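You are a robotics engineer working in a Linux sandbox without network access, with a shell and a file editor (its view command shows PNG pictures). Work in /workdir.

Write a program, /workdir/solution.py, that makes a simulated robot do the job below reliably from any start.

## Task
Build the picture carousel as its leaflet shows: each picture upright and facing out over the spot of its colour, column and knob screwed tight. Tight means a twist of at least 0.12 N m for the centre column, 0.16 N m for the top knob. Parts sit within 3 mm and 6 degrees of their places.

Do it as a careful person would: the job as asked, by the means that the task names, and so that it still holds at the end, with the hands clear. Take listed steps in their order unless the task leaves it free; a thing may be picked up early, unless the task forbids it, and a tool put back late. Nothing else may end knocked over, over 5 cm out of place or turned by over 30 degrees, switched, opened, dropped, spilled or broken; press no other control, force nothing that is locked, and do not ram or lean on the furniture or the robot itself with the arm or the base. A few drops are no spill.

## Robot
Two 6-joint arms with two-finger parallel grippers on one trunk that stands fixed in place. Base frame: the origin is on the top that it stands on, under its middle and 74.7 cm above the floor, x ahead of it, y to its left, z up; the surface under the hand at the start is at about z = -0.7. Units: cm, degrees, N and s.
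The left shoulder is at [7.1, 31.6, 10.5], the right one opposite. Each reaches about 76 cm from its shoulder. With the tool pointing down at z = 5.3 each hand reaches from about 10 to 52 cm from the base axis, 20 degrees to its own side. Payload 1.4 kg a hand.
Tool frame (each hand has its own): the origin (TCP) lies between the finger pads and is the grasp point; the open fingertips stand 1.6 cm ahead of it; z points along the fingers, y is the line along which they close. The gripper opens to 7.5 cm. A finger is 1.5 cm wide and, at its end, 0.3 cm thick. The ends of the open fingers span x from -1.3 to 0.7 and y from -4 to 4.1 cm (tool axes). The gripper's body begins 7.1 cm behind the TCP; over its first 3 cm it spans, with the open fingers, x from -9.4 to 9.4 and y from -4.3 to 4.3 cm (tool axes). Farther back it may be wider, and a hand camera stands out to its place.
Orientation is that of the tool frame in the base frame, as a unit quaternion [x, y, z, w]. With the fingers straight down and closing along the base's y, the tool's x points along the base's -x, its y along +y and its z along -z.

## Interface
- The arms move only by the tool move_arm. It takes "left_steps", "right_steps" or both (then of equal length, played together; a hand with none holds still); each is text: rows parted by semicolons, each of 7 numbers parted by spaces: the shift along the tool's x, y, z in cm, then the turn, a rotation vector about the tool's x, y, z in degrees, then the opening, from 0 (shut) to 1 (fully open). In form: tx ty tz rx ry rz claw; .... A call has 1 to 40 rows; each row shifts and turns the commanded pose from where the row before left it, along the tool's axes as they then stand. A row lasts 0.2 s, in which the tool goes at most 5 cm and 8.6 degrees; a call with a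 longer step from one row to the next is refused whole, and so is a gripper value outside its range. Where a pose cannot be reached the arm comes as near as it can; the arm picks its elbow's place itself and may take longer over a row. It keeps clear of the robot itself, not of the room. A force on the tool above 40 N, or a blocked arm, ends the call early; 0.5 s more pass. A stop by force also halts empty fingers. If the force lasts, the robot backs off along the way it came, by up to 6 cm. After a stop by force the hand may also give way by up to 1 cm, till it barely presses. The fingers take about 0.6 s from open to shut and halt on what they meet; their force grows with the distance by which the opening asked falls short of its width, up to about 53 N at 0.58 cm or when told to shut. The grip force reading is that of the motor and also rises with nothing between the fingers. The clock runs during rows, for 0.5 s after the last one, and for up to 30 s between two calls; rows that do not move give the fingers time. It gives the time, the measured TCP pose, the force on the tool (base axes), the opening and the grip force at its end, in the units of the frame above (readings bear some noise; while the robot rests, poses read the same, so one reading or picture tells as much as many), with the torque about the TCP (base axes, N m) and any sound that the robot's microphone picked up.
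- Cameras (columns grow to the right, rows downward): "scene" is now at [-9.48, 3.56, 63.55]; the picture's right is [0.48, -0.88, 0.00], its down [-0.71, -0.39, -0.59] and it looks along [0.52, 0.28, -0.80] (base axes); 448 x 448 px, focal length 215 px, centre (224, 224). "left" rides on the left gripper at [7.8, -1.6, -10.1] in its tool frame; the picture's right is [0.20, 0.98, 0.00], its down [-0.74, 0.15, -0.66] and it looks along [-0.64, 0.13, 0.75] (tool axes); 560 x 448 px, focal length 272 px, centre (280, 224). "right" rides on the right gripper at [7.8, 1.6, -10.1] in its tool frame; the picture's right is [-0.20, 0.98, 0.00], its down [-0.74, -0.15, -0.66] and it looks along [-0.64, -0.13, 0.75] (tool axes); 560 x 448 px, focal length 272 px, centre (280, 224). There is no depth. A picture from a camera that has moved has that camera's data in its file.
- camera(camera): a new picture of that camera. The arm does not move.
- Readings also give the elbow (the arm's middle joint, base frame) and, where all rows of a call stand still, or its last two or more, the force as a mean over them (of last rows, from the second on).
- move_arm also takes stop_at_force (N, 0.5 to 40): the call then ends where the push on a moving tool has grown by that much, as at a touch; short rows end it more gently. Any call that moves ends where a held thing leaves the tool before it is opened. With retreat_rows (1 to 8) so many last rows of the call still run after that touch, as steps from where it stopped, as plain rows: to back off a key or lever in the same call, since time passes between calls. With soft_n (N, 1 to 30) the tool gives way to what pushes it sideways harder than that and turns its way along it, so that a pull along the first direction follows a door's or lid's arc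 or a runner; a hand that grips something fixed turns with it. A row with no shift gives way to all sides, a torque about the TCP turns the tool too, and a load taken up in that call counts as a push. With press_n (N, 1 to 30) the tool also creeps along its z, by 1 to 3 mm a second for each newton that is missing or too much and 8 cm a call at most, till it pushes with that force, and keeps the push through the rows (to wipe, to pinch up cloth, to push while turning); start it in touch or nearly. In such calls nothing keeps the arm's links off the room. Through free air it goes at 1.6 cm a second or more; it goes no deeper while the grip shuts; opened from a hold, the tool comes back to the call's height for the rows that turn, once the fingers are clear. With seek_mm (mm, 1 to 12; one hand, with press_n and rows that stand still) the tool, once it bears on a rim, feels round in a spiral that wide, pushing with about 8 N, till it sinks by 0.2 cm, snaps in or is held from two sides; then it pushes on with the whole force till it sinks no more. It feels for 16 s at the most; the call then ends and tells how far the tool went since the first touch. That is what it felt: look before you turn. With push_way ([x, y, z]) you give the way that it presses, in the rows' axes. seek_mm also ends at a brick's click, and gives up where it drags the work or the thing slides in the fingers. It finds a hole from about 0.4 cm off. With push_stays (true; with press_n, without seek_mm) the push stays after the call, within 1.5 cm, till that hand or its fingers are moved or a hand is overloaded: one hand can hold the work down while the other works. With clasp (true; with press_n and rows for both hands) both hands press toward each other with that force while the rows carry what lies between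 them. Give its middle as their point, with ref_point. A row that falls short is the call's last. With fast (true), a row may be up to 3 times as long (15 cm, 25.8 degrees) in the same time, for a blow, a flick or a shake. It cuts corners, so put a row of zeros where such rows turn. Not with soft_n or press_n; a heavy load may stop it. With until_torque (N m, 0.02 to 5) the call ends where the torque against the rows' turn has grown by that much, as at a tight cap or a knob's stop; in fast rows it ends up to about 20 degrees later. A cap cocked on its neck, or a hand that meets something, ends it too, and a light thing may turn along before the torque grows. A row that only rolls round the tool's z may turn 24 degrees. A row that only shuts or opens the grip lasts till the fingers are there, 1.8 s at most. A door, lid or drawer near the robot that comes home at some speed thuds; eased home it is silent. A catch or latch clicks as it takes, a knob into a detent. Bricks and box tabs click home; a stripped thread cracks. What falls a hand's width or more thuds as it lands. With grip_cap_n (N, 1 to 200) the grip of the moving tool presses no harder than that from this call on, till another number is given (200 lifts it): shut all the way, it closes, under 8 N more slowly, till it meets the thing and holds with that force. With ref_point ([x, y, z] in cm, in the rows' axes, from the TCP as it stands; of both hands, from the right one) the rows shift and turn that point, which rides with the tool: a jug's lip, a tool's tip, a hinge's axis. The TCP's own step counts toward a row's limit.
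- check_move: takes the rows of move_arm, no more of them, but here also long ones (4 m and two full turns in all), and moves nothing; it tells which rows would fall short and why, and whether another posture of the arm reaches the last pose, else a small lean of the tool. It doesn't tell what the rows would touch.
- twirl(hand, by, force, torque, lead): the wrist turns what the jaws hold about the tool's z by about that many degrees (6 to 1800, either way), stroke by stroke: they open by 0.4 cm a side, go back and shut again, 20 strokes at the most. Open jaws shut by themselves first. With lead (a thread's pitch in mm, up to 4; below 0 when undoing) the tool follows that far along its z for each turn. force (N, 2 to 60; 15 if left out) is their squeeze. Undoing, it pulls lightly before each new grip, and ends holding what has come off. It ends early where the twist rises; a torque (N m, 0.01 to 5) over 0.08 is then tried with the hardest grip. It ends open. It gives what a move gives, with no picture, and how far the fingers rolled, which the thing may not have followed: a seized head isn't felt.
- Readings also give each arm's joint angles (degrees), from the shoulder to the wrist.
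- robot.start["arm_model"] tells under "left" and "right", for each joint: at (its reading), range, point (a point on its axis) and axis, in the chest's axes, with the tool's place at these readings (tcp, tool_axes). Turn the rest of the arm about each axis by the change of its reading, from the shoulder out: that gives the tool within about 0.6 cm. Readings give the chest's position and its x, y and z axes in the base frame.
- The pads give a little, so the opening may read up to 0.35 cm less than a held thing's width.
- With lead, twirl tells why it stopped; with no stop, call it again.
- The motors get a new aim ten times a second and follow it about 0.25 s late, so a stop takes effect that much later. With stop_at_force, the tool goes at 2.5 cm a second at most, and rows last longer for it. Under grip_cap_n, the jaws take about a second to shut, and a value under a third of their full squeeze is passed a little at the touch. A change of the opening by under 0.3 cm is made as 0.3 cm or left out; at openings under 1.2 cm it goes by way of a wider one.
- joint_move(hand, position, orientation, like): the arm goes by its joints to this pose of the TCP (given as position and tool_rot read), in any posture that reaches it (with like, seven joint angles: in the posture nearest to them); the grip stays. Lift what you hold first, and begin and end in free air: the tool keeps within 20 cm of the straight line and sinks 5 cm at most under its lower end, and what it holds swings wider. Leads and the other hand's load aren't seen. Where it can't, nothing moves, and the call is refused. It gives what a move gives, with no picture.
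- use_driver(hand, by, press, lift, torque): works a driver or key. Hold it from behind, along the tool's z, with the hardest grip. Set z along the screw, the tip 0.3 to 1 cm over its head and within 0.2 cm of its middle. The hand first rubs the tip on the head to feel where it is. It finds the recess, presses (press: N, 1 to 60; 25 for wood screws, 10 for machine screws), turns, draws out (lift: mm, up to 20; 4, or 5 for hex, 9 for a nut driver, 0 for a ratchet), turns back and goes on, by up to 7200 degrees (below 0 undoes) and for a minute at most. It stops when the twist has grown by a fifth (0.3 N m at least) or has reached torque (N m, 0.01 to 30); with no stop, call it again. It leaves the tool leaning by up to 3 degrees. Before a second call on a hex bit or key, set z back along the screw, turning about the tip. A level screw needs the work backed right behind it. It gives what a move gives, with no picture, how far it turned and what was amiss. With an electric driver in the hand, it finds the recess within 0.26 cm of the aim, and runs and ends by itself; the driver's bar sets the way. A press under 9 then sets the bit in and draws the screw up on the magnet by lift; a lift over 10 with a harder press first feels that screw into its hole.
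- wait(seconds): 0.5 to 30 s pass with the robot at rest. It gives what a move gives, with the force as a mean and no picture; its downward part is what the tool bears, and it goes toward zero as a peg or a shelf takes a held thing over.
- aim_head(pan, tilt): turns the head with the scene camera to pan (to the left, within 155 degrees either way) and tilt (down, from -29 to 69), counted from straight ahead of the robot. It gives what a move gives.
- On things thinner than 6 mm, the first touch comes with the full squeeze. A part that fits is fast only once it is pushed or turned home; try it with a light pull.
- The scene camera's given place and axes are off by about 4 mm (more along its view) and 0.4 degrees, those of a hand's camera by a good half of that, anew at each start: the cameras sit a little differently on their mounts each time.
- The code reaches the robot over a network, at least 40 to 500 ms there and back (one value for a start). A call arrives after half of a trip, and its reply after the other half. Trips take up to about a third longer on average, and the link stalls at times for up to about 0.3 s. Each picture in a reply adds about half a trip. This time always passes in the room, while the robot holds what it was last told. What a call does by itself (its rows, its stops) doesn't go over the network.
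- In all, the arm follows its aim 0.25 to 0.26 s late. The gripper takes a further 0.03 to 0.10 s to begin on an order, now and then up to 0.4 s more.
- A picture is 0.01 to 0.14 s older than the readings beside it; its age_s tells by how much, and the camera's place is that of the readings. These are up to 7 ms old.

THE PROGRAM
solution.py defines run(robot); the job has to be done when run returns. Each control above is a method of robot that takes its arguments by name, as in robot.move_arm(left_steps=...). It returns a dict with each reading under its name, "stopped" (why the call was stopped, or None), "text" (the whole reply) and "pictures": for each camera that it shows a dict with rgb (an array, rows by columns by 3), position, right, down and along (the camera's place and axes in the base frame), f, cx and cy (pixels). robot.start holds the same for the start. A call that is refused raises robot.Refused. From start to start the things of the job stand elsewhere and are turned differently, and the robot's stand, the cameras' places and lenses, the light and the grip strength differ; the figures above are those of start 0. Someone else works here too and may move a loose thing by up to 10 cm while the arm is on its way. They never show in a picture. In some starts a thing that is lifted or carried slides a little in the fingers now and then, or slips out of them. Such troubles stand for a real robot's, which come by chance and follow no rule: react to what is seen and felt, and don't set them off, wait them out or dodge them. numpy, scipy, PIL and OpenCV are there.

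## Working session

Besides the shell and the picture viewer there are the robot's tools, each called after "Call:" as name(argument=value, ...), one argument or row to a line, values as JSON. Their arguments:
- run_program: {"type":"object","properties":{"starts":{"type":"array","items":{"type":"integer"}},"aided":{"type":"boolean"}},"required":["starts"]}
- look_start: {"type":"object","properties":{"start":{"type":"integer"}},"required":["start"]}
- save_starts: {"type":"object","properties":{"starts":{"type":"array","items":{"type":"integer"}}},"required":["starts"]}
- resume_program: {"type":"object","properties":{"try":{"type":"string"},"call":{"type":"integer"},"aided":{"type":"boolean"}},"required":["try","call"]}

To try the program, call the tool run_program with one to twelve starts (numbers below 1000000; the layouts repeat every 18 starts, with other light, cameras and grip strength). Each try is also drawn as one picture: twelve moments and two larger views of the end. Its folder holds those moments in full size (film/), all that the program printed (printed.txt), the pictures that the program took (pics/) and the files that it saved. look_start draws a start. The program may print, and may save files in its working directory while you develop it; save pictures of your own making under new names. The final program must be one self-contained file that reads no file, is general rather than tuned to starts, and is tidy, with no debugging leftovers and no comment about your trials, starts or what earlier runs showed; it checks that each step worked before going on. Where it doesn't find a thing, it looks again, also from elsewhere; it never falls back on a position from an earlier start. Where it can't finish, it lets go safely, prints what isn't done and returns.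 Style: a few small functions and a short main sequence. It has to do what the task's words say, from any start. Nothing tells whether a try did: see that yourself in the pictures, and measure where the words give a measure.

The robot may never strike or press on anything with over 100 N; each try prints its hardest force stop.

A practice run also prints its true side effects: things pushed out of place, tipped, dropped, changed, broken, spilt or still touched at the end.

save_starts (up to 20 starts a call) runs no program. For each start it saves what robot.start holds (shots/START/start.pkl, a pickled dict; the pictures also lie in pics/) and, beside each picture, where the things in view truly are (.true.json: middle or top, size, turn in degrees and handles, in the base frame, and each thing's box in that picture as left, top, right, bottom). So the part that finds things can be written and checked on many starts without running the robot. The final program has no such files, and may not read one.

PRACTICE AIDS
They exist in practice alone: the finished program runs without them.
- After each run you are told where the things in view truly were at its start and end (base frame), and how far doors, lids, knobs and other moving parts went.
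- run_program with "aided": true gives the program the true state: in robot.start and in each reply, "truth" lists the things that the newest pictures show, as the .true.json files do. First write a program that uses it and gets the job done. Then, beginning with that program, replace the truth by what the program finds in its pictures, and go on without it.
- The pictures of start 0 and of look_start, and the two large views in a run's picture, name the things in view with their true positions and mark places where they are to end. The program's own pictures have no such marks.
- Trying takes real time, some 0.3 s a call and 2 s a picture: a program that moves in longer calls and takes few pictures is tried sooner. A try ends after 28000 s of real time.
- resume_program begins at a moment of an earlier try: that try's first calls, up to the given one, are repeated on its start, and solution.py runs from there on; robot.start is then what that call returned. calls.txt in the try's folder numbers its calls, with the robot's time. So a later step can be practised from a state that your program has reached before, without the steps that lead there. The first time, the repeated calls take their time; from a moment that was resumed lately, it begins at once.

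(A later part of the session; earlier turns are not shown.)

```bash
cd /workdir; wc -l src/*.py; cat src/h_job.py
```

```text
  120 src/a_math.py
   53 src/b_shape.py
   34 src/c_parts.py
  236 src/d_see.py
  169 src/e_arm.py
  253 src/f_cell.py
  250 src/g_hand.py
  251 src/h_job.py
 1366 total


# ---------------------------------------------------------------- joining parts

# For each part: how deep it goes into its seat, how far it is first dipped in, how exactly it has to be
# turned, and the push that seats it.
FITS = {"glide": (0.8, 0.3, 20, 0), "turntable": (0.65, 0.65, 20, 6), "column": (0.4, 0.4, 20, 4), "post": (1.0, 1.0, 2, 8),
        "picture": (8.7, 1.3, 2, 6), "roof": (3.45, 1.3, 2, 8), "collar": (1.65, 1.2, 20, 2), "knob": (0.4, 0.4, 20, 4)}
ANY_TURN = rot("z", np.arange(0, 360, 15))


def fetch(bench, part, base, seats):
    """Takes the part and carries it over the handiest of the seats. Gives the arm and that seat."""
    depth = FITS[part.name][0]
    choice = plan(bench, part, base.pose() @ seats, depth)
    if not choice:
        raise Trouble(f"the {part.name} is out of reach")
    _, arm, grasp, number = choice
    if not arm.held:
        rise = depth + 1 if part.parent is base else 2
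        reach(bench, arm, part, grasp)
        hold(arm, part)
        arm.move(straight(arm, rise * UP), 0.4)
        track(bench.look(arm), part)
    for aside in (4, 0) if part in (bench.turntable, bench.roof) else (0,):  # a plate hides what lies right under it
        pose = base.pose() @ shift(0, 0, depth) @ seats[number] @ inv(part.pose()) @ arm.pose()
        bench.travel(arm, lifted(arm, arm.solve(pose @ rot("y", -aside) @ shift(-aside)), 3))
        watch(bench, arm, base)
    return arm, seats[number]


def enter(bench, arm, base, mouth):
    """Feels the held part into the mouth of its seat."""
    part = arm.held
    _, lead, turn, _ = FITS[part.name]
    if part in (bench.column, bench.knob):  # they sink in so little that the height of the stud has to be felt first
        dip(arm, offer(bench, arm, base, shift(0.65) @ mouth, [0.2, 0.2, 1, 2, 2, turn]), 1.0)
        touch(part, base, mouth)
        arm.move([lifted(arm, arm.q, 1.5)], 0.3)
    for _ in range(7):
        dip(arm, offer(bench, arm, base, mouth, [0.12, 0.12, 1, 2, 2, turn]), lead)
        if part in (bench.turntable, bench.roof, bench.collar) and height_over(part, base.pose() @ mouth) > -lead / 2:
            touch(part, base, mouth)
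        if feel(arm, base.pose() @ mouth, lead / 2):
            return
        arm.move([lifted(arm, arm.q, 1.5)], 0.3)
    raise Trouble(f"the {part.name} does not go in")


def set_in(bench, arm, base, seat):
    """Enters the held part into its seat and pushes it home."""
    part = arm.held
    depth, _, _, push = FITS[part.name]
    enter(bench, arm, base, shift(0, 0, depth) @ seat)
    if depth > 1:
        arm.move(straight(arm, (base.pose() @ seat - part.pose())[:3, 3]), 0.2)
    for force in push * np.array([1, 1.4, 1.8]) if push else []:
        press(arm, force)
        if height_over(part, base.pose() @ seat) < 0.2:
            return


def recover(bench):
    """Draws the hands back, and looks where everything is now."""
    for arm in bench.arms:
        if arm.held and not is_gripped(arm, arm.held):
            arm.held.put(None, level(arm.held.pose(), 0), standing(3, 30))
            arm.held = None
        if not arm.held:
            arm.open(max(arm.opening, min(arm.gap + 1.7, FULL_GAP)))
        arm.move(straight(arm, np.clip(22 - arm.pose()[2, 3], 0.1, 10) * UP), 0.3)
        if not arm.in_step:
            arm.get_in_step()
    for arm in sorted(bench.arms, key=lambda arm: bool(arm.held)):
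        bench.park(arm)
    view = bench.overview()
    for part in bench.looks:
        if not part.parent:
            track(view, part)


def persistent(action):
    """Lets an action recover and try again."""
    def attempts(bench, *arguments, **options):
        for _ in range(3):
            try:
                return action(bench, *arguments, **options)
            except Trouble as trouble:
                print(f"Trying again, since {trouble}.")
                recover(bench)
        return action(bench, *arguments, **options)
    return attempts


@persistent
def mount(bench, part, base, seats):
    arm, seat = fetch(bench, part, base, seats)
    set_in(bench, arm, base, seat)
    part.put(base, seat, standing(0.03, 0.5))
    let_go(arm, part)
    view = bench.look(arm)
    track(view, base)
    part.loosen([0.05, 0.05, 0.8, 1, 1, 1])
    view.fit(part)


def arc(bench, arm, pose):
    """Joint angles that turn the held part clockwise at this pose, in steps of 7.5 degrees as far as the arm can.

    Gives the whole arc and its rest from here on.
    """
    grasp = inv(arm.held.pose()) @ arm.pose()
    q = arm.solve(pose @ rot("z", np.arange(180, -181, -7.5)) @ grasp)
    free = np.isfinite(effort(q)) & (bench.clearance(arm, q - SHOULDER, gap_for(arm.held)) > 0.1)
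    first, last = 24 - np.argmin([*free[23::-1], False]), 24 + np.argmin([*free[25:], False])
    return q[first + (last - first) % 6:last + 1], q[24:last + 1]


def stroke(arm, way, force):
    """Turns the held part along the way with a growing push. Gives the twist against the turn at its end."""
    centre, forces = arm.held.pose()[:3, 3], np.interp(np.arange(len(way)) - len(way), [-9, -5], [min(10, force), force])
    goals = [q + arm.strain(q, centre, -push * UP) for q, push in zip(way, forces)]
    arm.move(goals[:-5:2] + goals[-5:], 2)
    return arm.reply[arm.name + "_torque"][2]


@persistent
def screw(bench, part, start, home, tight):
    """Screws the part onto its stud. The push on it brakes the turntable, which slips before the thread can strip."""
    table = bench.turntable
    arm, seat = fetch(bench, part, table, shift(0, 0, start) @ ANY_TURN)
    set_in(bench, arm, table, seat)
    whole, rest = arc(bench, arm, table.pose() @ shift(0, 0, home - start) @ seat)
    stroke(arm, rest, 3)
    twists, force = [], 150 * tight + 8
    while len(twists) < 3 or twists[-1] - np.median(twists[:4]) < 1.4 * tight:
        if len(twists) * len(whole) * 7.5 > 3600:
            raise Trouble(f"the {part.name} does not get tight")
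        arm.send([arm.q] * 2)
        arm.open(gap_for(part) + 0.4)
        arm.move(whole[::-3], 3)
        grip(arm, part)
        twists.append(stroke(arm, whole, force))
        if twists[-1] - np.median(twists[:4]) > 0.08 and arm.reply[arm.name + "_contact_force"][2] < 31:
            force += 3
    arm.send([arm.q] * 2)
    table.loosen(sliding(0.1, 18))
    track(bench.look(arm), table)
    part.put(table, shift(0, 0, home) @ rot("z", yaw_of(inv(table.pose()) @ part.pose())), standing(0.02, 2))
    let_go(arm, part)


def turn_table(bench, degrees):
    """Turns the turntable by its column."""
    column, table, count = bench.column, bench.turntable, int(abs(degrees) / 100) + 1
    for _ in range(count):
        turns = rot("z", np.linspace(0, degrees / count, 15))
        _, arm, grasp, _ = plan(bench, column, column.pose() @ turns[-1:], 0)
        reach(bench, arm, column, grasp)
        arm.move([q + arm.strain(q, column.pose()[:3, 3], -3 * UP) for q in arm.solve(column.pose() @ turns @ grasp)])
        table.local = table.local @ turns[-1]
        table.loosen(sliding(0.1, 4))
        let_go(arm, column)
        track(bench.look(arm), table)


def inspect(bench, part):
    """Yields close views of the part, each from somewhere else."""
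    for arm in sorted(bench.arms, key=lambda arm: norm((part.pose() - arm.base.pose())[:2, 3])):
        used, arm.opening = [], FULL_GAP
        bench.park(bench.other(arm))
        while len(used) < 3 and (q := viewpoint(bench, arm, part, used, (14, 22))) is not None:
            used.append(q)
            bench.travel(arm, q)
            yield bench.look(arm)


def tell_colours(bench, part, patches):
    """For each colour, the number of the patch on the part that has it."""
    hues = np.full(len(patches), np.nan)
    for view in inspect(bench, part):
        if track(view, part):
            hues = np.where(np.isnan(hues), [view.hue(apply(part.pose(), patch)) for patch in patches], hues)
            misfit = np.nan_to_num(wrap(np.subtract.outer(list(COLOURS.values()), hues))) ** 2
            rows, numbers = linear_sum_assignment(misfit)
            if not np.isnan(hues).any() and misfit[rows, numbers].max() < 50 ** 2:
                return dict(zip(COLOURS, numbers))
    raise Trouble(f"the colours on the {part.name} cannot be told")


# ---------------------------------------------------------------- the leaflet's steps

def fit_glides(bench):
    for glide, pocket in zip(bench.glides, POCKETS):
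        mount(bench, glide, bench.foot, shift(*pocket, 1.2) @ ANY_TURN)


def fit_turntable(bench):
    mount(bench, bench.turntable, bench.foot, shift(0, 0, 2.3) @ ANY_TURN)
    bench.turntable.put(None, level(bench.turntable.pose(), 2.3), standing(0.1, 1))
    bench.foot.put(bench.turntable, shift(0, 0, -2.3), standing(0.03, 0))


def fit_column(bench):
    bench.column.loosen(sliding(0.3, 15))
    screw(bench, bench.column, 4.1, 3.5, 0.12)


def fit_posts(bench):
    def distance(pose):
        return norm((pose - bench.arms[0].base.pose())[:2, 3])

    sockets = [rot("z", 60 * k) @ shift(SOCKETS[0, 0], 0, 0.75) for k in range(6)]
    sockets.sort(key=lambda socket: -distance(bench.turntable.pose() @ socket))
    for post, socket in zip(sorted(bench.posts, key=lambda post: distance(post.pose())), sockets):
        mount(bench, post, bench.turntable, socket @ rot("z", np.arange(0, 360, 120)))


def fit_pictures(bench):
    table, border = bench.turntable, np.array([(x, -0.15, 8.35) for x in np.linspace(-2.4, 2.4, 9)])
    spots = tell_colours(bench, table, [at_height(ring(5, 0.2, 0, spot), 1.75) for spot in SPOTS])
    pictures = tell_colours(bench, bench.picture_rack, [apply(picture.local, border) for picture in bench.pictures])
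    for colour in COLOURS:
        picture = bench.pictures[pictures[colour]]
        seat = rot("z", 120 + 60 * spots[colour]) @ shift(0, -5.72, 1.75)
        costs = {turn: choice[0] + 0.8 * (turn != 0) + abs(turn) / 400 for turn in range(-160, 181, 20)
                 if (choice := plan_turned(bench, picture, seat, turn))}
        turn = min(costs, key=costs.get, default=0)
        if turn:
            turn_table(bench, turn)
        mount(bench, picture, table, seat[None])


def plan_turned(bench, picture, seat, turn):
    table, pose = bench.turntable, bench.turntable.local
    table.local = pose @ rot("z", turn)
    choice = plan(bench, picture, table.pose() @ seat[None], FITS["picture"][0])
    table.local = pose
    return choice


def fit_roof(bench):
    mount(bench, bench.roof, bench.turntable, shift(0, 0, 10.45) @ rot("z", np.arange(0, 360, 60)))


def fit_collar(bench):
    mount(bench, bench.collar, bench.turntable, shift(0, 0, 12.25) @ ANY_TURN)


def fit_knob(bench):
    screw(bench, bench.knob, 13.6, 13.15, 0.16)
```

```bash
cd /workdir; cat src/g_hand.py
```

```text
# ---------------------------------------------------------------- taking and placing

# For each part: its width in the fingers, the height of the fingertips on it, the length of finger that
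# touches it, and the directions from which it can be taken.
GRIPS = {"glide": (1.4, 0.45, 0.65, range(0, 360, 15)), "turntable": (2.8, 1.75, 1.4, range(0, 360, 15)),
         "column": (2.2, 4.7, 2.0, range(0, 360, 45)), "post": (1.9, 7.6, 2.0, range(0, 360, 60)),
         "picture": (0.3, 6.4, 2.2, (90, 270)), "roof": (2.7, 0.8, 1.0, range(30, 360, 60)),
         "collar": (2.2, 0.15, 0.7, range(0, 360, 15)), "knob": (2.6, 0.4, 1.4, range(0, 360, 15))}
SUBSETS = np.array([joints for joints in np.ndindex(2, 1, 2, 2, 2, 2)][1:], bool)


def pad_of(part):
    """The point between the fingers, in the tool's frame, that holds this part."""
    length = GRIPS[part.name][2]
    return np.array([0.1 - 0.17 * length, 0, 1.55 - length / 2])


def grasp_of(part, direction, pitch):
    """The pose of the tool on the part, with the fingers closing along this direction."""
    _, tips, length, _ = GRIPS[part.name]
    height = tips + length / 2 * np.cos(np.radians(pitch)) + 0.4 * abs(np.sin(np.radians(pitch)))
    return shift(0, 0, height) @ rot("z", direction - 90) @ rot("y", 180 - pitch) @ shift(*-pad_of(part))


def gap_for(part):
    return GRIPS[part.name][0] + 1.7


def overlap(part):
    """How far the fingers reach down over the part."""
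    return part.shape.edges[:, 0, 2].max() - GRIPS[part.name][1]


def is_free(bench, arm, q, part):
    skip = part.family() + [bench.other(arm)]
    return bench.clearance(arm, lifted(arm, q, [0.9 * (GRIPS[part.name][1] < 2), 3, 6]), gap_for(part), skip).min() > 0.15


def plan(bench, part, seats, depth):
    """The cheapest way to bring the part into one of the seats: cost, arm, grasp and the seat's number."""
    direction, pitch = np.reshape(np.meshgrid(GRIPS[part.name][3], np.arange(-30, 70, 5)), (2, -1))
    grasps, plans, holders = grasp_of(part, direction, pitch), [], [arm for arm in bench.arms if arm.held is part]
    if holders:
        grasps, pitch = inv(part.pose()) @ holders[0].pose()[None], 0
    starts, ends = part.pose() @ grasps, seats[:, None] @ grasps
    for arm in holders or bench.arms:
        take, give, above = arm.solve(starts), arm.solve(ends), arm.solve(shift(0, 0, max(depth, min(overlap(part), 3))) @ ends)
        cost = effort(take) + np.maximum(effort(give), effort(above)) + ((pitch - 8) / 25) ** 2
        cost += 4 * blindness(bench, arm, shift(0, 0, 2) @ starts, apply(part.pose(), at_height(ring(4, 1), GRIPS[part.name][1])), [part])
        for row, seat in zip(cost, shift(0, 0, depth + 0.1) @ seats):
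            row += 3 * blindness(bench, arm, shift(0, 0, 1) @ seat @ grasps, apply(seat, at_height(ring(4, 1), 0)), [part])
        for _ in range(400):
            seat, grasp = np.unravel_index(cost.argmin(), cost.shape)
            if not np.isfinite(cost[seat, grasp]):
                break
            if not is_free(bench, arm, take[grasp], part):
                cost[:, grasp] = np.inf
            elif not is_free(bench, arm, give[seat, grasp], part):
                cost[norm(give - give[seat, grasp], axis=-1) < 1] = np.inf
            else:
                plans.append((cost[seat, grasp], arm, grasps[grasp], seat))
                break
    return min(plans, key=lambda option: option[0], default=None)


def landing(arm, target, point, tolerance):
    """Where the shoulder alone would set a point of the tool down, compared with its place at the target.

    Gives the joint angles there, the miss in units of the tolerance, and the best changes of the other joints.
    """
    q, wanted = arm.q.copy(), apply(target, point)[0]
    for _ in range(4):
        place = apply(arm.pose(q), point)[0]
        ways = arm.joint_twists(q, place)
        q[1] += (wanted[2] - place[2]) / ways[2, 1]
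    miss = np.r_[wanted - place, to_twist(target @ inv(arm.pose(q)))[3:]] / tolerance
    ways = (ways - np.outer(ways[:, 1], ways[2] / ways[2, 1])) / np.c_[tolerance]
    steps = np.linalg.pinv(ways * SUBSETS[:, None]) @ miss * SUBSETS
    risk = ((miss - steps @ ways.T) ** 2).sum(1) + 0.15 * SUBSETS @ (norm(ways, axis=0) * SCATTER) ** 2
    risk += 10 * (((miss - steps @ ways.T) ** 2).sum(1) > 0.7)
    return q, norm(miss), steps[risk.argmin()]


def line_up(arm, sight, height, tolerance):
    """Hovers so that lowering the shoulder alone hits the target. `sight` looks and gives target and point."""
    for attempt in range(6):
        target, point = sight()
        for trims in range(5):
            q, miss, steps = landing(arm, target, point, tolerance)
            above = apply(arm.pose(arm.q + steps), point)[0, 2] - apply(target, point)[0, 2]
            high = abs(above - height - 0.2) > 0.6
            if miss < (0.8 if trims else 1 + 0.2 * attempt) and not high:
                break
            arm.trim(lifted(arm, arm.q + steps, (height - above) * high), (steps != 0) | (SHOULDER * high > 0))
        if trims == 0:
            return q
    raise Trouble("the " + arm.name + " hand could not be lined up")


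def is_gripped(arm, part):
    return arm.gap > 0.1 and abs(arm.gap + 0.1 - GRIPS[part.name][0]) < 0.4


def grip(arm, part):
    """Shuts the fingers on the part and checks that it is between them."""
    arm.open(0)
    if not is_gripped(arm, part):
        raise Trouble(f"the {part.name} is not in the fingers")


def track(view, part):
    """Fits a part where it should be; if it fits clearly better nearby, it has been pushed or has slid there."""
    frame, calm, upsets = part, sliding(0.05, 1.5), [(sliding(0.6 if part.parent else 1.2, 8), 0.12)]
    if part.parent and not isinstance(part.parent, Part):
        frame, calm, upsets = part.parent, [0.02, 0, 0.02, 0.1, 0.3, 0.1], [([0.3, 0, 0.5, 0.5, 6, 1], 0.3)]
        if part.shape.period:
            upsets = [(upsets[0][0], 0.1), ([0.5, 0, 1, 1, 14, 8], 0.2)]
    elif not part.parent or part.parent.shape is TRAY:
        upsets.append((sliding(4, 8 * bool(part.shape.period)), 0.22))
    frame.loosen(calm)
    share, covariance = view.match(part)[0], part.belief.covariance.copy()
    for doubt, margin in upsets if share < 0.7 else []:
        frame.loosen(doubt)
        if view.match(part)[0] > max(share, 0.32) + margin:
            break
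        part.belief.covariance = covariance.copy()
        if share > 0.5:
            break
    return view.fit(part, 0.33)


def reach(bench, arm, part, grasp):
    """Brings the fingers round the part, steering by the hand's camera, and shuts them."""
    def sight():
        view, before = bench.look(arm), part.local
        if part.parent and not track(view, part.parent) or not track(view, part):
            raise Trouble(f"the {part.name} is not where it was")
        for twin in bench.parts:  # a search may have come upon one of the same kind
            if twin is not part and twin.shape is part.shape and norm((twin.pose() - part.pose())[:3, 3]) < 1:
                twin.local = before
        return part.pose() @ grasp, pad_of(part)

    bench.park(bench.other(arm))
    arm.opening = FULL_GAP * 0.75
    bench.travel(arm, lifted(arm, arm.solve(part.pose() @ grasp), overlap(part) + 3))
    q = line_up(arm, sight, overlap(part) + 1.2, [0.15, 0.15, 1, 2.5, 2.5, 2.5 if len(GRIPS[part.name][3]) < 9 else 10])
    arm.open(gap_for(part))
    for _ in range(5):
        arm.trim(q, SHOULDER > 0)
        if abs(arm.pose()[2, 3] - arm.pose(q)[2, 3]) < 0.2 * GRIPS[part.name][2]:
            break
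    view = bench.look(arm)
    for thing in filter(None, (part.parent, part)):
        view.fit(thing)
    grip(arm, part)


def hold(arm, part):
    """From here on the part rides with the hand, whose fingers have centred and squared it."""
    arm.held, arm.in_step = part, False
    arm.grip.put(arm, shift(*pad_of(part)), [0.06, 0.04, 0.06, 0.7, 2, 1.5])
    pads, directions = inv(part.pose()) @ arm.grip.pose(), np.array(GRIPS[part.name][3])
    closing = yaw_of(pads @ rot("z", 90))
    square = rot("z", (directions[abs(wrap(directions - closing)).argmin()] if len(directions) < 9 else closing) - 90)
    pads = inv(square) @ pads
    pads = square @ shift(pads[0, 3], 0, pads[2, 3]) @ rot("y", np.degrees(np.arctan2(pads[0, 2], pads[2, 2])))
    part.put(arm.grip, inv(pads), np.zeros(6))


def straight(arm, offset):
    """Joint angles along a straight shift of the tool, which leans outward where wrist or elbow near their stops."""
    poses = shift(*np.outer(offset, np.linspace(0, 1, int(norm(offset) / 1.5) + 2)[1:])) @ arm.pose()
    axis = arm.joint_twists(arm.q, np.zeros(3))[3:, 3]
    for _ in range(12):
        q = arm.solve(poses)
        lean = np.maximum(q[:, 3] - HIGHEST[3] - 1, LOWEST[2] - q[:, 2]).clip(0) / 3
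        poses[:, :3, :3] = Rotation.from_rotvec(np.outer(-lean, axis), degrees=True).as_matrix() @ poses[:, :3, :3]
    return list(q)


def watch(bench, arm, base):
    """Measures the held part and, unless that hides it, the base."""
    view = bench.look(arm)
    if len(view.visible_edges(base)) > 20 and not track(view, base):
        raise Trouble(f"the {base.name} is not where it was")
    if not is_gripped(arm, arm.held) or not track(view, arm.held) and arm.held.shape.period:
        raise Trouble(f"the {arm.held.name} has slipped")


def offer(bench, arm, base, mouth, tolerance):
    """Lines the held part's underside up over this pose on the base. Gives the joint angles at the touch."""
    def sight():
        watch(bench, arm, base)
        in_hand = inv(arm.pose()) @ arm.held.pose()
        return base.pose() @ mouth @ inv(in_hand), in_hand[:3, 3]

    return line_up(arm, sight, 1.0, tolerance)


def height_over(part, pose):
    return (inv(pose) @ part.pose())[2, 3]


def feel(arm, mouth, depth):
    """Drags the held part to and fro across the mouth with a light push. Tells whether it sank in by this depth."""
    part, drag = arm.held, 0.8
    for spot in ring(13, 0.3)[np.arange(0, 49, 7) % 13]:
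        height = height_over(part, mouth)
        if height < -depth:
            break
        goal = mouth @ shift(*spot, min(height, 0.1) - 0.25)
        way, q = unit((goal - part.pose())[:3, 3] * [1, 1, 0]), arm.solve(goal @ inv(part.pose()) @ arm.pose())
        aim = q + arm.strain(q, goal[:3, 3], drag * way - 1.3 * UP) + 0.8 * STICTION * np.clip((q - arm.q) / 0.2, -1, 1)
        arm.send(np.linspace(arm.aim, aim, 4)[1:])
        drag = np.clip(drag + 1.3 * (goal - part.pose())[:3, 3] @ way, 0, 2.5)
    return height_over(part, mouth) < -depth


def dip(arm, q, depth):
    """Lowers the shoulder alone, bit by bit, to this depth under q or till the held part bears on something."""
    push = arm.strain(q, arm.pose(q)[:3, 3], -1.5 * UP)
    for sink in np.linspace(0, depth, int(depth / 0.45) + 2)[1:]:
        aim, height = np.where(SHOULDER, lifted(arm, q, -sink) + arm.lag + push, arm.steady()), arm.pose()[2, 3]
        arm.send([arm.steady(), aim, aim], 0.1)
        if arm.pose()[2, 3] > height - 0.12:
            return


def touch(part, base, rim):
    """Tells the filter that the held part rests at the height of this pose on the base."""
    base.loosen([0, 0, 0.15, 0, 0, 0])
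    part.parent.loosen([0.1, 0, 0.1, 0, 0, 0])
    jacobian = (adjoint(inv(part.pose())) @ (part.jacobian() - base.jacobian()))[2:3]
    spread = jacobian @ part.belief.covariance @ jacobian.T
    part.belief.update([-height_over(part, base.pose() @ rim)], np.eye(1) / 0.03 ** 2, jacobian, spread)


def press(arm, force, rounds=2):
    """Pushes straight down with this force, while all joints are rocked out of their friction."""
    middle = arm.q + arm.strain(arm.q, arm.pose()[:3, 3], -force * UP)
    signs = np.array([[1, 1, -1, 1, 1, 1], [-1, 1, -1, 1, -1, -1], [-1, -1, 1, -1, -1, 1], [1, -1, 1, -1, 1, -1]] * rounds)
    arm.send([(arm.aim + middle) / 2, middle] + [middle + STICTION * sign for sign in signs] + [middle] * 2)


def let_go(arm, part):
    arm.held, arm.in_step = None, False
    arm.send([arm.q] * 2)
    arm.open(gap_for(part))
    way = straight(arm, (overlap(part) + 0.5) * UP)
    arm.move(way + [lifted(arm, way[-1], 2)], 0.4)
```

```bash
cd /workdir; cat src/a_math.py src/b_shape.py src/c_parts.py src/d_see.py
```

```text
"""Builds the picture carousel with two arms.

All parts are known shapes whose edges are fitted in the pictures. One Kalman filter holds their
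poses together with the errors of the arms and cameras. Lengths are in cm, angles in degrees, and
z = 0 is the table top.
"""
from contextlib import suppress

import cv2
import numpy as np
from numpy.linalg import inv, norm
from scipy.optimize import linear_sum_assignment
from scipy.spatial import ConvexHull
from scipy.spatial.transform import Rotation


class Trouble(Exception):
    """A step did not work out."""


# ---------------------------------------------------------------- poses

def rot(axis, degrees):
    angle = np.radians(degrees)
    i, j = {"x": (1, 2), "y": (2, 0), "z": (0, 1)}[axis]
    pose = np.zeros(np.shape(angle) + (4, 4)) + np.eye(4)
    pose[..., i, i] = pose[..., j, j] = np.cos(angle)
    pose[..., j, i], pose[..., i, j] = np.sin(angle), -np.sin(angle)
    return pose


def shift(x=0.0, y=0.0, z=0.0):
    place = np.stack(np.broadcast_arrays(x, y, z), -1)
    pose = np.zeros(place.shape[:-1] + (4, 4)) + np.eye(4)
    pose[..., :3, 3] = place
    return pose


def to_pose(twist):
    pose = shift(*twist[:3])
    pose[:3, :3] = Rotation.from_rotvec(twist[3:], degrees=True).as_matrix()
    return pose


def to_twist(pose):
    return np.r_[pose[:3, 3], Rotation.from_matrix(pose[:3, :3]).as_rotvec(degrees=True)]


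def adjoint(pose):
    """Carries a small twist from the frame at `pose` to the frame that `pose` is given in."""
    turn = pose[:3, :3]
    return np.block([[turn, np.radians(np.cross(pose[:3, 3], turn.T).T)], [np.zeros((3, 3)), turn]])


def apply(pose, points):
    return points @ np.swapaxes(pose[..., :3, :3], -1, -2) + pose[..., None, :3, 3]


def yaw_of(pose):
    return np.degrees(np.arctan2(pose[..., 1, 0], pose[..., 0, 0]))


def tilt_of(pose):
    return np.degrees(np.arccos(np.clip(pose[..., 2, 2], -1, 1)))


def wrap(angle, period=360):
    return (angle + period / 2) % period - period / 2


def unit(vectors):
    return vectors / (norm(vectors, axis=-1, keepdims=True) + 1e-12)


# ---------------------------------------------------------------- arm kinematics, from the arm's own base

TOOL = shift(16.63, 0, -4.4) @ rot("y", 90)
LINK_MASSES = [(0, (0, 0, 0)), (1.4, (0, 0, 13)), (1.0, (12, 0, 5)), (0.45, (5, 0, 2)), (0.4, (1, 0, 0)), (0.7, (6, 0, -4))]


def links(side, q):
    """The frame and the axis of each joint."""
    chain = [((0, 0, 10.5), "z", -side, 0), ((2, 0, 0), "y", 1, 0), ((0, 0, 26.4), "y", 1, 90),
             ((24.5, 0, 6), "y", 1, 0), ((7.4, 0, 0), "z", side, 90), ((0, 0, 0), "x", -side, 0)]
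    frame, result = np.eye(4), []
    for j, (offset, axis, sign, zero) in enumerate(chain):
        frame = frame @ shift(*offset) @ rot(axis, sign * (q[..., j] - zero))
        result.append((frame, sign * frame[..., :3, "xyz".index(axis)]))
    return result


def forward(side, q):
    return links(side, q)[-1][0] @ TOOL


def inverse(side, pose):
    """Joint angles for a tool pose; where it is out of reach the elbow comes out straight."""
    wrist = pose @ inv(TOOL)
    x, y, z = np.moveaxis(wrist[..., :3, 3], -1, 0)
    heading = np.arctan2(y, x)
    turn = rot("z", -np.degrees(heading)) @ wrist
    pitch = np.arctan2(-turn[..., 2, 0], turn[..., 0, 0])
    out, up = np.hypot(x, y) - 2 - 7.4 * np.cos(pitch), z - 10.5 + 7.4 * np.sin(pitch)
    upper, fore = 26.4, np.hypot(24.5, 6)
    bend = np.arccos(np.clip((out ** 2 + up ** 2 - upper ** 2 - fore ** 2) / (2 * upper * fore), -1, 1))
    shoulder = np.arctan2(out, up) - np.arctan2(fore * np.sin(bend), upper + fore * np.cos(bend))
    elbow = bend + np.arctan2(6, 24.5)
    swing = np.pi / 2 + side * np.arcsin(np.clip(turn[..., 1, 0], -1, 1))
    roll = side * np.arctan2(turn[..., 1, 2], turn[..., 1, 1])
    return np.degrees(np.stack([-side * heading, shoulder, elbow, pitch + np.pi / 2 - shoulder - elbow, swing, roll], -1))


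def gravity_torques(side, q):
    mass, moment, torques = 0, 0, []
    for (frame, axis), (kilos, centre) in zip(links(side, q)[::-1], LINK_MASSES[::-1]):
        mass, moment = mass + kilos, moment + kilos * (frame @ [*centre, 1])[..., :3]
        torques.append((np.cross(moment - mass * frame[..., :3, 3], [0, 0, -0.0981]) * axis).sum(-1))
    return np.stack(torques[::-1], -1)


# ---------------------------------------------------------------- shapes

def ring(count, radius, phase=0.0, centre=(0, 0)):
    angle = np.radians(phase + np.arange(count) * 360 / count)
    return np.c_[np.cos(angle), np.sin(angle)] * radius + centre


def oblong(length, width):
    return np.array([[1, 1], [-1, 1], [-1, -1], [1, -1]]) * [length / 2, width / 2]


def at_height(outline, z):
    return np.c_[outline, np.full(len(outline), z)]


def solid(corners):
    """The planes of a convex body, always sixteen of them."""
    planes = ConvexHull(corners).equations
    return np.resize(planes[np.unique(planes.round(4) + 0.0, axis=0, return_index=True)[1]], (16, 4))


class Shape:
    """Convex solids, and samples of their edges: point, direction and the normals of both faces."""

    def __init__(self, period, step=0.5):
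        self.period, self.step = period, step
        self.edges, self.solids = np.zeros((0, 4, 3)), np.zeros((0, 16, 4))

    def line(self, a, b, one, other):
        count = max(1, int(norm(b - a) / self.step))
        samples = [[a + (b - a) * (i + 0.7) / (count + 0.4), unit(b - a), one, other] for i in range(count)]
        self.edges = np.concatenate([self.edges, samples])

    def marks(self, outlines, z):
        for outline in outlines:
            corners = at_height(outline, z)
            for a, b in zip(corners, np.roll(corners, -1, 0)):
                self.line(a, b, UP, UP)
        return self

    def prism(self, outline, bottom, top):
        corners, rise = at_height(outline, bottom), UP * (top - bottom)
        normals = unit(np.cross(np.roll(corners, -1, 0) - corners, UP))
        for a, b, normal, before in zip(corners, np.roll(corners, -1, 0), normals, np.roll(normals, 1, 0)):
            self.line(a, b, normal, -UP)
            self.line(a + rise, b + rise, normal, UP)
            self.line(a, a + rise, normal, before)
        coarse = corners[::-(-len(corners) // 14)]
        self.solids = np.concatenate([self.solids, [solid(np.r_[coarse, coarse + rise])]])
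        return self


UP = np.array([0.0, 0.0, 1.0])
COLOURS = {"red": 0, "yellow": 50, "green": 125, "blue": 220, "orange": 25, "purple": 278}  # hues, in the spots' order
SOCKETS, SPOTS, POCKETS = ring(6, 6.61), ring(6, 6.57, 30), ring(3, 4.2)

FOOT = Shape(120).prism(ring(48, 5.99), 0, 2.0).prism(ring(10, 0.4), 2.0, 2.9).marks([ring(14, 0.77, 0, c) for c in POCKETS], 2.0)
GLIDE = Shape(0).prism(ring(14, 0.7), 0.08, 1.02)
TURNTABLE = (Shape(60).prism(ring(6, 8.3), 0, 1.75).prism(ring(24, 1.39), 1.75, 3.5).prism(ring(10, 0.33), 3.5, 4.45)
             .marks([ring(3, 0.92, 180 + 60 * k, c) for k, c in enumerate(SOCKETS)] + [ring(10, 0.53, 0, c) for c in SPOTS], 1.75))
COLUMN = Shape(45, 0.4).prism(ring(8, 1.2, 22.5), 0, 6.95).prism(ring(10, 0.38), 6.95, 10.32)
POST = Shape(120).prism(ring(6, 1.097, 30), 1.02, 9.68).prism(ring(10, 0.13), 9.68, 10.33)
for face in at_height(ring(3, 1), 0):
    for lip in (0.95 * face + 0.19 * np.cross(UP, face), 0.95 * face - 0.19 * np.cross(UP, face)):
        POST.line(lip + 1.3 * UP, lip + 9 * UP, face, face)
PICTURE = Shape(360).prism(oblong(5.6, 0.3), 0, 8.6)  # it faces along its -y
ROOF = (Shape(60).prism(ring(6, 8.3), 0, 0.6).prism(ring(24, 1.48), 0.6, 1.8)
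        .marks([ring(10, 0.39, 0, c) for c in SOCKETS], 0.6).marks([ring(10, 0.42)], 1.8))
COLLAR = Shape(0).prism(ring(20, 1.1), 0, 0.9).marks([ring(10, 0.45)], 0.9)
KNOB = Shape(0).prism(ring(24, 1.28), 0, 1.85)
POST_RACK = Shape(180, 0.8).prism(oblong(10, 15), 0, 1.6)
PICTURE_RACK = Shape(180, 0.8).prism(oblong(16, 17), 0, 1.6)
TRAY = Shape(180, 0.8).marks([np.concatenate([ring(12, 1.1, 90 * k, c)[:4] for k, c in enumerate(oblong(6.4, 19.7))])], 0.85)
LEAFLET = Shape(360, 1.0).prism(oblong(0.4, 42), 0.3, 30)

OPEN_FINGERS = Shape(0, 0.2)  # their outline, in the tool's frame
for mirror in ([1, 1, 1], [1, -1, 1]):
    corners = np.array([(0.63, 5.89, -4.3), (0.67, 4.53, -1.17), (0.68, 4.03, 1.54), (0.68, 3.75, 1.54), (-0.55, 3.8, 1.62),
                        (-3.93, 3.64, -3.63)]) * mirror
    for a, b in zip(corners, corners[1:]):
        OPEN_FINGERS.line(a, b, -UP, -UP)
FINGER = np.array([solid([(x, y, z) for z, xs, ys in sections for x in xs for y in ys]) for sections in (
    [(1.7, (-0.6, 0.8), (-0.08, 0.4)), (-1.3, (-2.7, 0.9), (0.0, 0.85))],
    [(-1.3, (-2.7, 0.9), (0.0, 0.9)), (-7.0, (-8.5, 1.3), (0.2, 3.3))])])
PALM = np.array([solid([(x, y, z) for x in (-9.4, 0.6) for y in (-6, 6) for z in (-6.3, -25)])])


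# ---------------------------------------------------------------- what is believed

class Belief:
    """A Kalman filter over the errors of everything that has signed up with it."""

    def __init__(self):
        self.covariance, self.owners = np.zeros((0, 0)), []

    def sign_up(self, owner, count):
        size = len(self.covariance)
        self.covariance = np.pad(self.covariance, (0, count))
        self.owners.append(owner)
        return np.arange(size, size + count)

    def forget(self, index, doubt):
        self.covariance[index, :] = self.covariance[:, index] = 0
        self.loosen(index, doubt)

    def loosen(self, index, doubt):
        self.covariance[index, index] += np.square(doubt)

    def update(self, offset, information, jacobian, spread):
        cross = self.covariance @ jacobian.T
        step = cross @ np.linalg.solve(spread, offset)
        shrink = cross @ information @ inv(np.eye(len(offset)) + spread @ information) @ cross.T
        self.covariance -= (shrink + shrink.T) / 2
        for owner in self.owners:
            owner.correct(step[owner.index])


class Frame:
    """An uncertain pose on another frame, on an arm or, without a parent, on the table."""

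    def __init__(self, belief, parent, local, doubt):
        self.belief, self.index = belief, belief.sign_up(self, 6)
        self.put(parent, local, doubt)

    def put(self, parent, local, doubt):
        self.parent, self.local = parent, local
        self.belief.forget(self.index, doubt)

    def loosen(self, doubt):
        self.belief.loosen(self.index, doubt)

    def correct(self, step):
        self.local = self.local @ to_pose(step)

    def pose(self):
        return self.parent.pose() @ self.local if self.parent else self.local

    def jacobian(self):
        jacobian = self.parent.jacobian() if self.parent else np.zeros((6, len(self.belief.covariance)))
        jacobian[:, self.index] = adjoint(self.pose())
        return jacobian


class Part(Frame):
    def __init__(self, belief, name, shape, parent, local, doubt):
        super().__init__(belief, parent, local, doubt)
        self.name, self.shape = name, shape

    def family(self):
        """This part and all that rests on it."""
        return [self] + [part for child in self.belief.owners if child.parent is self for part in child.family()]

    def solids(self):
        return self.shape.solids @ inv(self.pose())


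# ---------------------------------------------------------------- seeing

def moved(pose, edges):
    edges = edges @ pose[:3, :3].T
    edges[:, 0] += pose[:3, 3]
    return edges


def hidden(points, eye, solids):
    """Which points have a solid between themselves and the eye."""
    near = solids[..., :3] @ points.T + solids[..., 3:] + 0.03
    far = (solids[..., :3] @ eye + solids[..., 3])[..., None]
    crossing = near / (near - far + 1e-12)
    enter = np.where(near > far, crossing, 0).max(1, initial=0)
    leave = np.where(near > far, 1, crossing).min(1, initial=1)
    return (enter < leave).any(0)


def sample(image, pixels):
    return cv2.remap(image, pixels.astype(np.float32), None, cv2.INTER_LINEAR)


class View:
    """One picture, in which parts are found by their edges."""

    def __init__(self, picture, camera, covered):
        self.camera, self.covered, self.rgb = camera, covered, picture["rgb"]
        self.focal, self.centre = picture["f"], np.array([picture["cx"], picture["cy"]]) - 0.5
        smooth = cv2.GaussianBlur(self.rgb.astype(np.float32), (0, 0), 0.6)
        dx, dy = cv2.Scharr(smooth, -1, 1, 0) / 32, cv2.Scharr(smooth, -1, 0, 1) / 32
        grain = 1.5 + 1.5 * np.median(norm(np.hypot(dx, dy), axis=2))
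        self.dx, self.dy = dx / grain, dy / grain
        self.evidence = np.array([self.edges_across(angle) for angle in np.arange(8) * np.pi / 8])

    def edges_across(self, angle):
        across = norm(self.dx * float(np.cos(angle)) + self.dy * float(np.sin(angle)), axis=2)
        along = norm(self.dy * float(np.cos(angle)) - self.dx * float(np.sin(angle)), axis=2)
        strength = np.maximum(across - 1.5 * along, 0) ** 2
        evidence = cv2.GaussianBlur(cv2.dilate(strength / (strength + 1), np.ones((3, 3))), (0, 0), 1.3)
        return np.pad(evidence[1:-1, 1:-1], 1, constant_values=0.2)

    def project(self, points):
        return points[..., :2] / np.maximum(points[..., 2:], 0.5) * self.focal + self.centre

    def trace(self, pose, edges):
        """Pixels of the edge samples, and the directions across them, for a pose before the camera."""
        pixels = self.project(apply(pose, edges[:, 0]))
        along = self.project(apply(pose, edges[:, 0] + 0.01 * edges[:, 1])) - pixels
        return pixels, along[..., ::-1] * [-1, 1]

    def shows(self, points):
        camera = self.camera.pose()
        pixels = self.project(apply(inv(camera), points))
        inside = ((pixels > 4) & (pixels < np.array(self.rgb.shape[1::-1]) - 5)).all(1)
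        inside[inside] = ~self.covered(points[inside], self.camera)
        return inside

    def visible_edges(self, part):
        if part.shape is OPEN_FINGERS:
            return part.shape.edges
        edges = np.concatenate([moved(member.pose(), member.shape.edges) for member in part.family()])
        sight = unit(self.camera.pose()[:3, 3] - edges[:, 0])
        facing = (edges[:, 2:] * sight[:, None]).sum(2) > 0
        bend = (edges[:, 2] * edges[:, 3]).sum(1)
        edges = edges[np.where((bend > 0.8) & (bend < 0.9999), facing[:, 0] != facing[:, 1], facing.any(1))]
        return moved(inv(part.pose()), edges[self.shows(edges[:, 0])])

    def motion(self, pose, edges):
        """How far each sample moves across its edge, in pixels, for a small twist of the part."""
        points, across = apply(pose, edges[:, 0]), unit(self.trace(pose, edges)[1])
        slope = np.c_[across, -(across * points[:, :2]).sum(1) / points[:, 2]] * self.focal / points[:, 2:] @ pose[:3, :3]
        return np.c_[slope, np.radians(np.cross(edges[:, 0], slope))]

    def rate(self, pose, edges, twists):
        poses = shift(*twists[:, :3].T)
        poses[:, :3, :3] = Rotation.from_rotvec(twists[:, 3:], degrees=True).as_matrix()
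        pixels, across = self.trace(pose @ poses, edges)
        column, row = np.moveaxis((pixels + 0.5).astype(int).clip(0, np.array(self.rgb.shape[1::-1]) - 1), -1, 0)
        sector = (np.arctan2(across[..., 1], across[..., 0]) * (8 / np.pi) + 8.5).astype(int) % 8
        return self.evidence[sector, row, column].mean(1)

    def search(self, pose, edges, spread):
        """The twist within the doubt that puts most samples near an edge of the picture."""
        random, root = np.random.default_rng(0), np.linalg.cholesky(spread)
        edges = edges[random.permutation(len(edges))[:110]]
        _, sizes, axes = np.linalg.svd(self.motion(pose, edges) @ root / np.sqrt(len(edges)), full_matrices=False)
        count = int(np.clip(12 * np.prod(np.maximum(1, 1.2 * sizes)), 100, 60000))
        draws = np.r_[np.zeros((1, 6)), random.normal(size=(count, 6)) * np.minimum(1.3, 2 * sizes)]
        for pixels in (2.5, 1.5, 0.8, 0):
            twists = draws @ axes @ root.T
            scores = np.concatenate([self.rate(pose, edges, chunk) for chunk in np.array_split(twists, len(twists) // 2000 + 1)])
            order = np.argsort(0.003 * (draws ** 2).sum(1) - scores)[:3 + count // 300]
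            near = np.repeat(draws[order], 25, 0)
            draws = np.r_[draws[order], near + random.normal(size=near.shape) * np.minimum(pixels / (sizes + 1e-9), np.minimum(0.6, sizes))]
        return twists[order[0]]

    def snap(self, pixels, across, span):
        """Distance from each pixel to the best edge across it, and how clear that edge is."""
        steps = np.arange(-span - 1, span + 1.1, 0.5)
        line = pixels[:, None] + across[:, None] * steps[:, None]
        dx, dy, (nx, ny) = sample(self.dx, line), sample(self.dy, line), across.T[:, :, None, None]
        strength, askew = norm(dx * nx + dy * ny, axis=2), norm(dy * nx - dx * ny, axis=2)
        inner = strength[:, 2:-2]
        clear = (inner >= strength[:, 1:-3]) * (inner > strength[:, 3:-1]) * (inner > 1.5 * askew[:, 2:-2]) * inner ** 2 / (inner ** 2 + 1)
        best = (clear * inner / (inner + 2) * np.exp(-(steps[2:-2] / span) ** 2)).argmax(1)
        rows = np.arange(len(pixels))
        before, peak, after = strength[rows, best], strength[rows, best + 2], strength[rows, best + 4]
        between = np.clip(0.5 * (before - after) / np.minimum(before - 2 * peak + after, -1e-3), -0.6, 0.6)
        return steps[best + 2] + between, clear[rows, best]

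    def refine(self, pose, edges, spread, twist):
        """Pulls the samples onto edges. Gives the share that fits, the twist and its information."""
        for span in (4, 3, 2, 2, 1.5):
            trial = pose @ to_pose(twist)
            pixels, across = self.trace(trial, edges)
            gaps, clear = self.snap(pixels, unit(across), span)
            slopes, step = self.motion(trial, edges), np.zeros(6)
            for _ in range(3):
                weights = clear / (1 + ((gaps - slopes @ step) * 3 / span) ** 2)
                information = slopes.T * weights @ slopes / 0.6 ** 2
                step = np.linalg.solve(information + inv(spread), slopes.T * weights @ gaps / 0.6 ** 2 - inv(spread) @ twist)
            twist = to_twist(to_pose(twist) @ to_pose(step))
        return (clear * np.exp(-(gaps - slopes @ step) ** 2 / 1.5)).mean(), twist, information

    def match(self, part):
        """The share of the part's visible edges that is found, and the measurement that they give."""
        edges = self.visible_edges(part)
        if len(edges) < 8:
            return 0.0, None
        pose = inv(self.camera.pose()) @ part.pose()
        jacobian = adjoint(inv(part.pose())) @ (part.jacobian() - self.camera.jacobian())
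        spread = jacobian @ part.belief.covariance @ jacobian.T + np.diag([0.015] * 3 + [0.1] * 3) ** 2
        sight = inv(pose)[:3, 3] - edges[:, 0].mean(0)
        spread[:3, :3] += np.outer(sight, sight) * (0.15 * norm(sight) / self.focal / (0.2 + norm(edges[:, 0, :2].std(0)))) ** 2
        fits = [self.refine(pose, edges, spread, twist) for twist in (np.zeros(6), self.search(pose, edges, spread))]
        share, twist, information = max(fits, key=lambda fit: fit[0] - 0.004 * fit[1] @ inv(spread) @ fit[1])
        return share, (twist, information, jacobian, spread)

    def fit(self, part, least=0.4):
        """Fits the part, and learns from it if at least that share of its edges is found."""
        share, measurement = self.match(part)
        if share >= least:
            part.belief.update(*measurement)
        return share >= least

    def pixels(self, points):
        return self.project(apply(inv(self.camera.pose()), points))

    def hue(self, points):
        """The hue at those of the points that are in view; not a number if none is."""
        points = points[self.shows(points)]
        if not len(points):
            return np.nan
        red, green, blue = np.median(sample(self.rgb, self.pixels(points)[None])[0], 0)
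        return np.degrees(np.arctan2(np.sqrt(3) * (green - blue), 2 * red - green - blue))

    def likeness(self, paint, points, size):
        """How well the colour in a patch of that size around each point fits the paint."""
        image = self.rgb.astype(np.float32) + 4
        pale = image.min(2)
        red, green, blue = np.moveaxis(np.log(image / image[pale >= np.percentile(pale, 97)].mean(0)), 2, 0)
        tone = np.dstack([red - green, blue - green, (red + green + blue) / 3])
        fits = np.exp(-0.5 * (((tone - paint[0]) / paint[1]) ** 2).sum(2)).astype(np.float32)
        blur = size * self.focal / np.median(norm(points - self.camera.pose()[:3, 3], axis=1))
        return sample(cv2.GaussianBlur(fits, (0, 0), blur), self.pixels(points)[None])[0]
```

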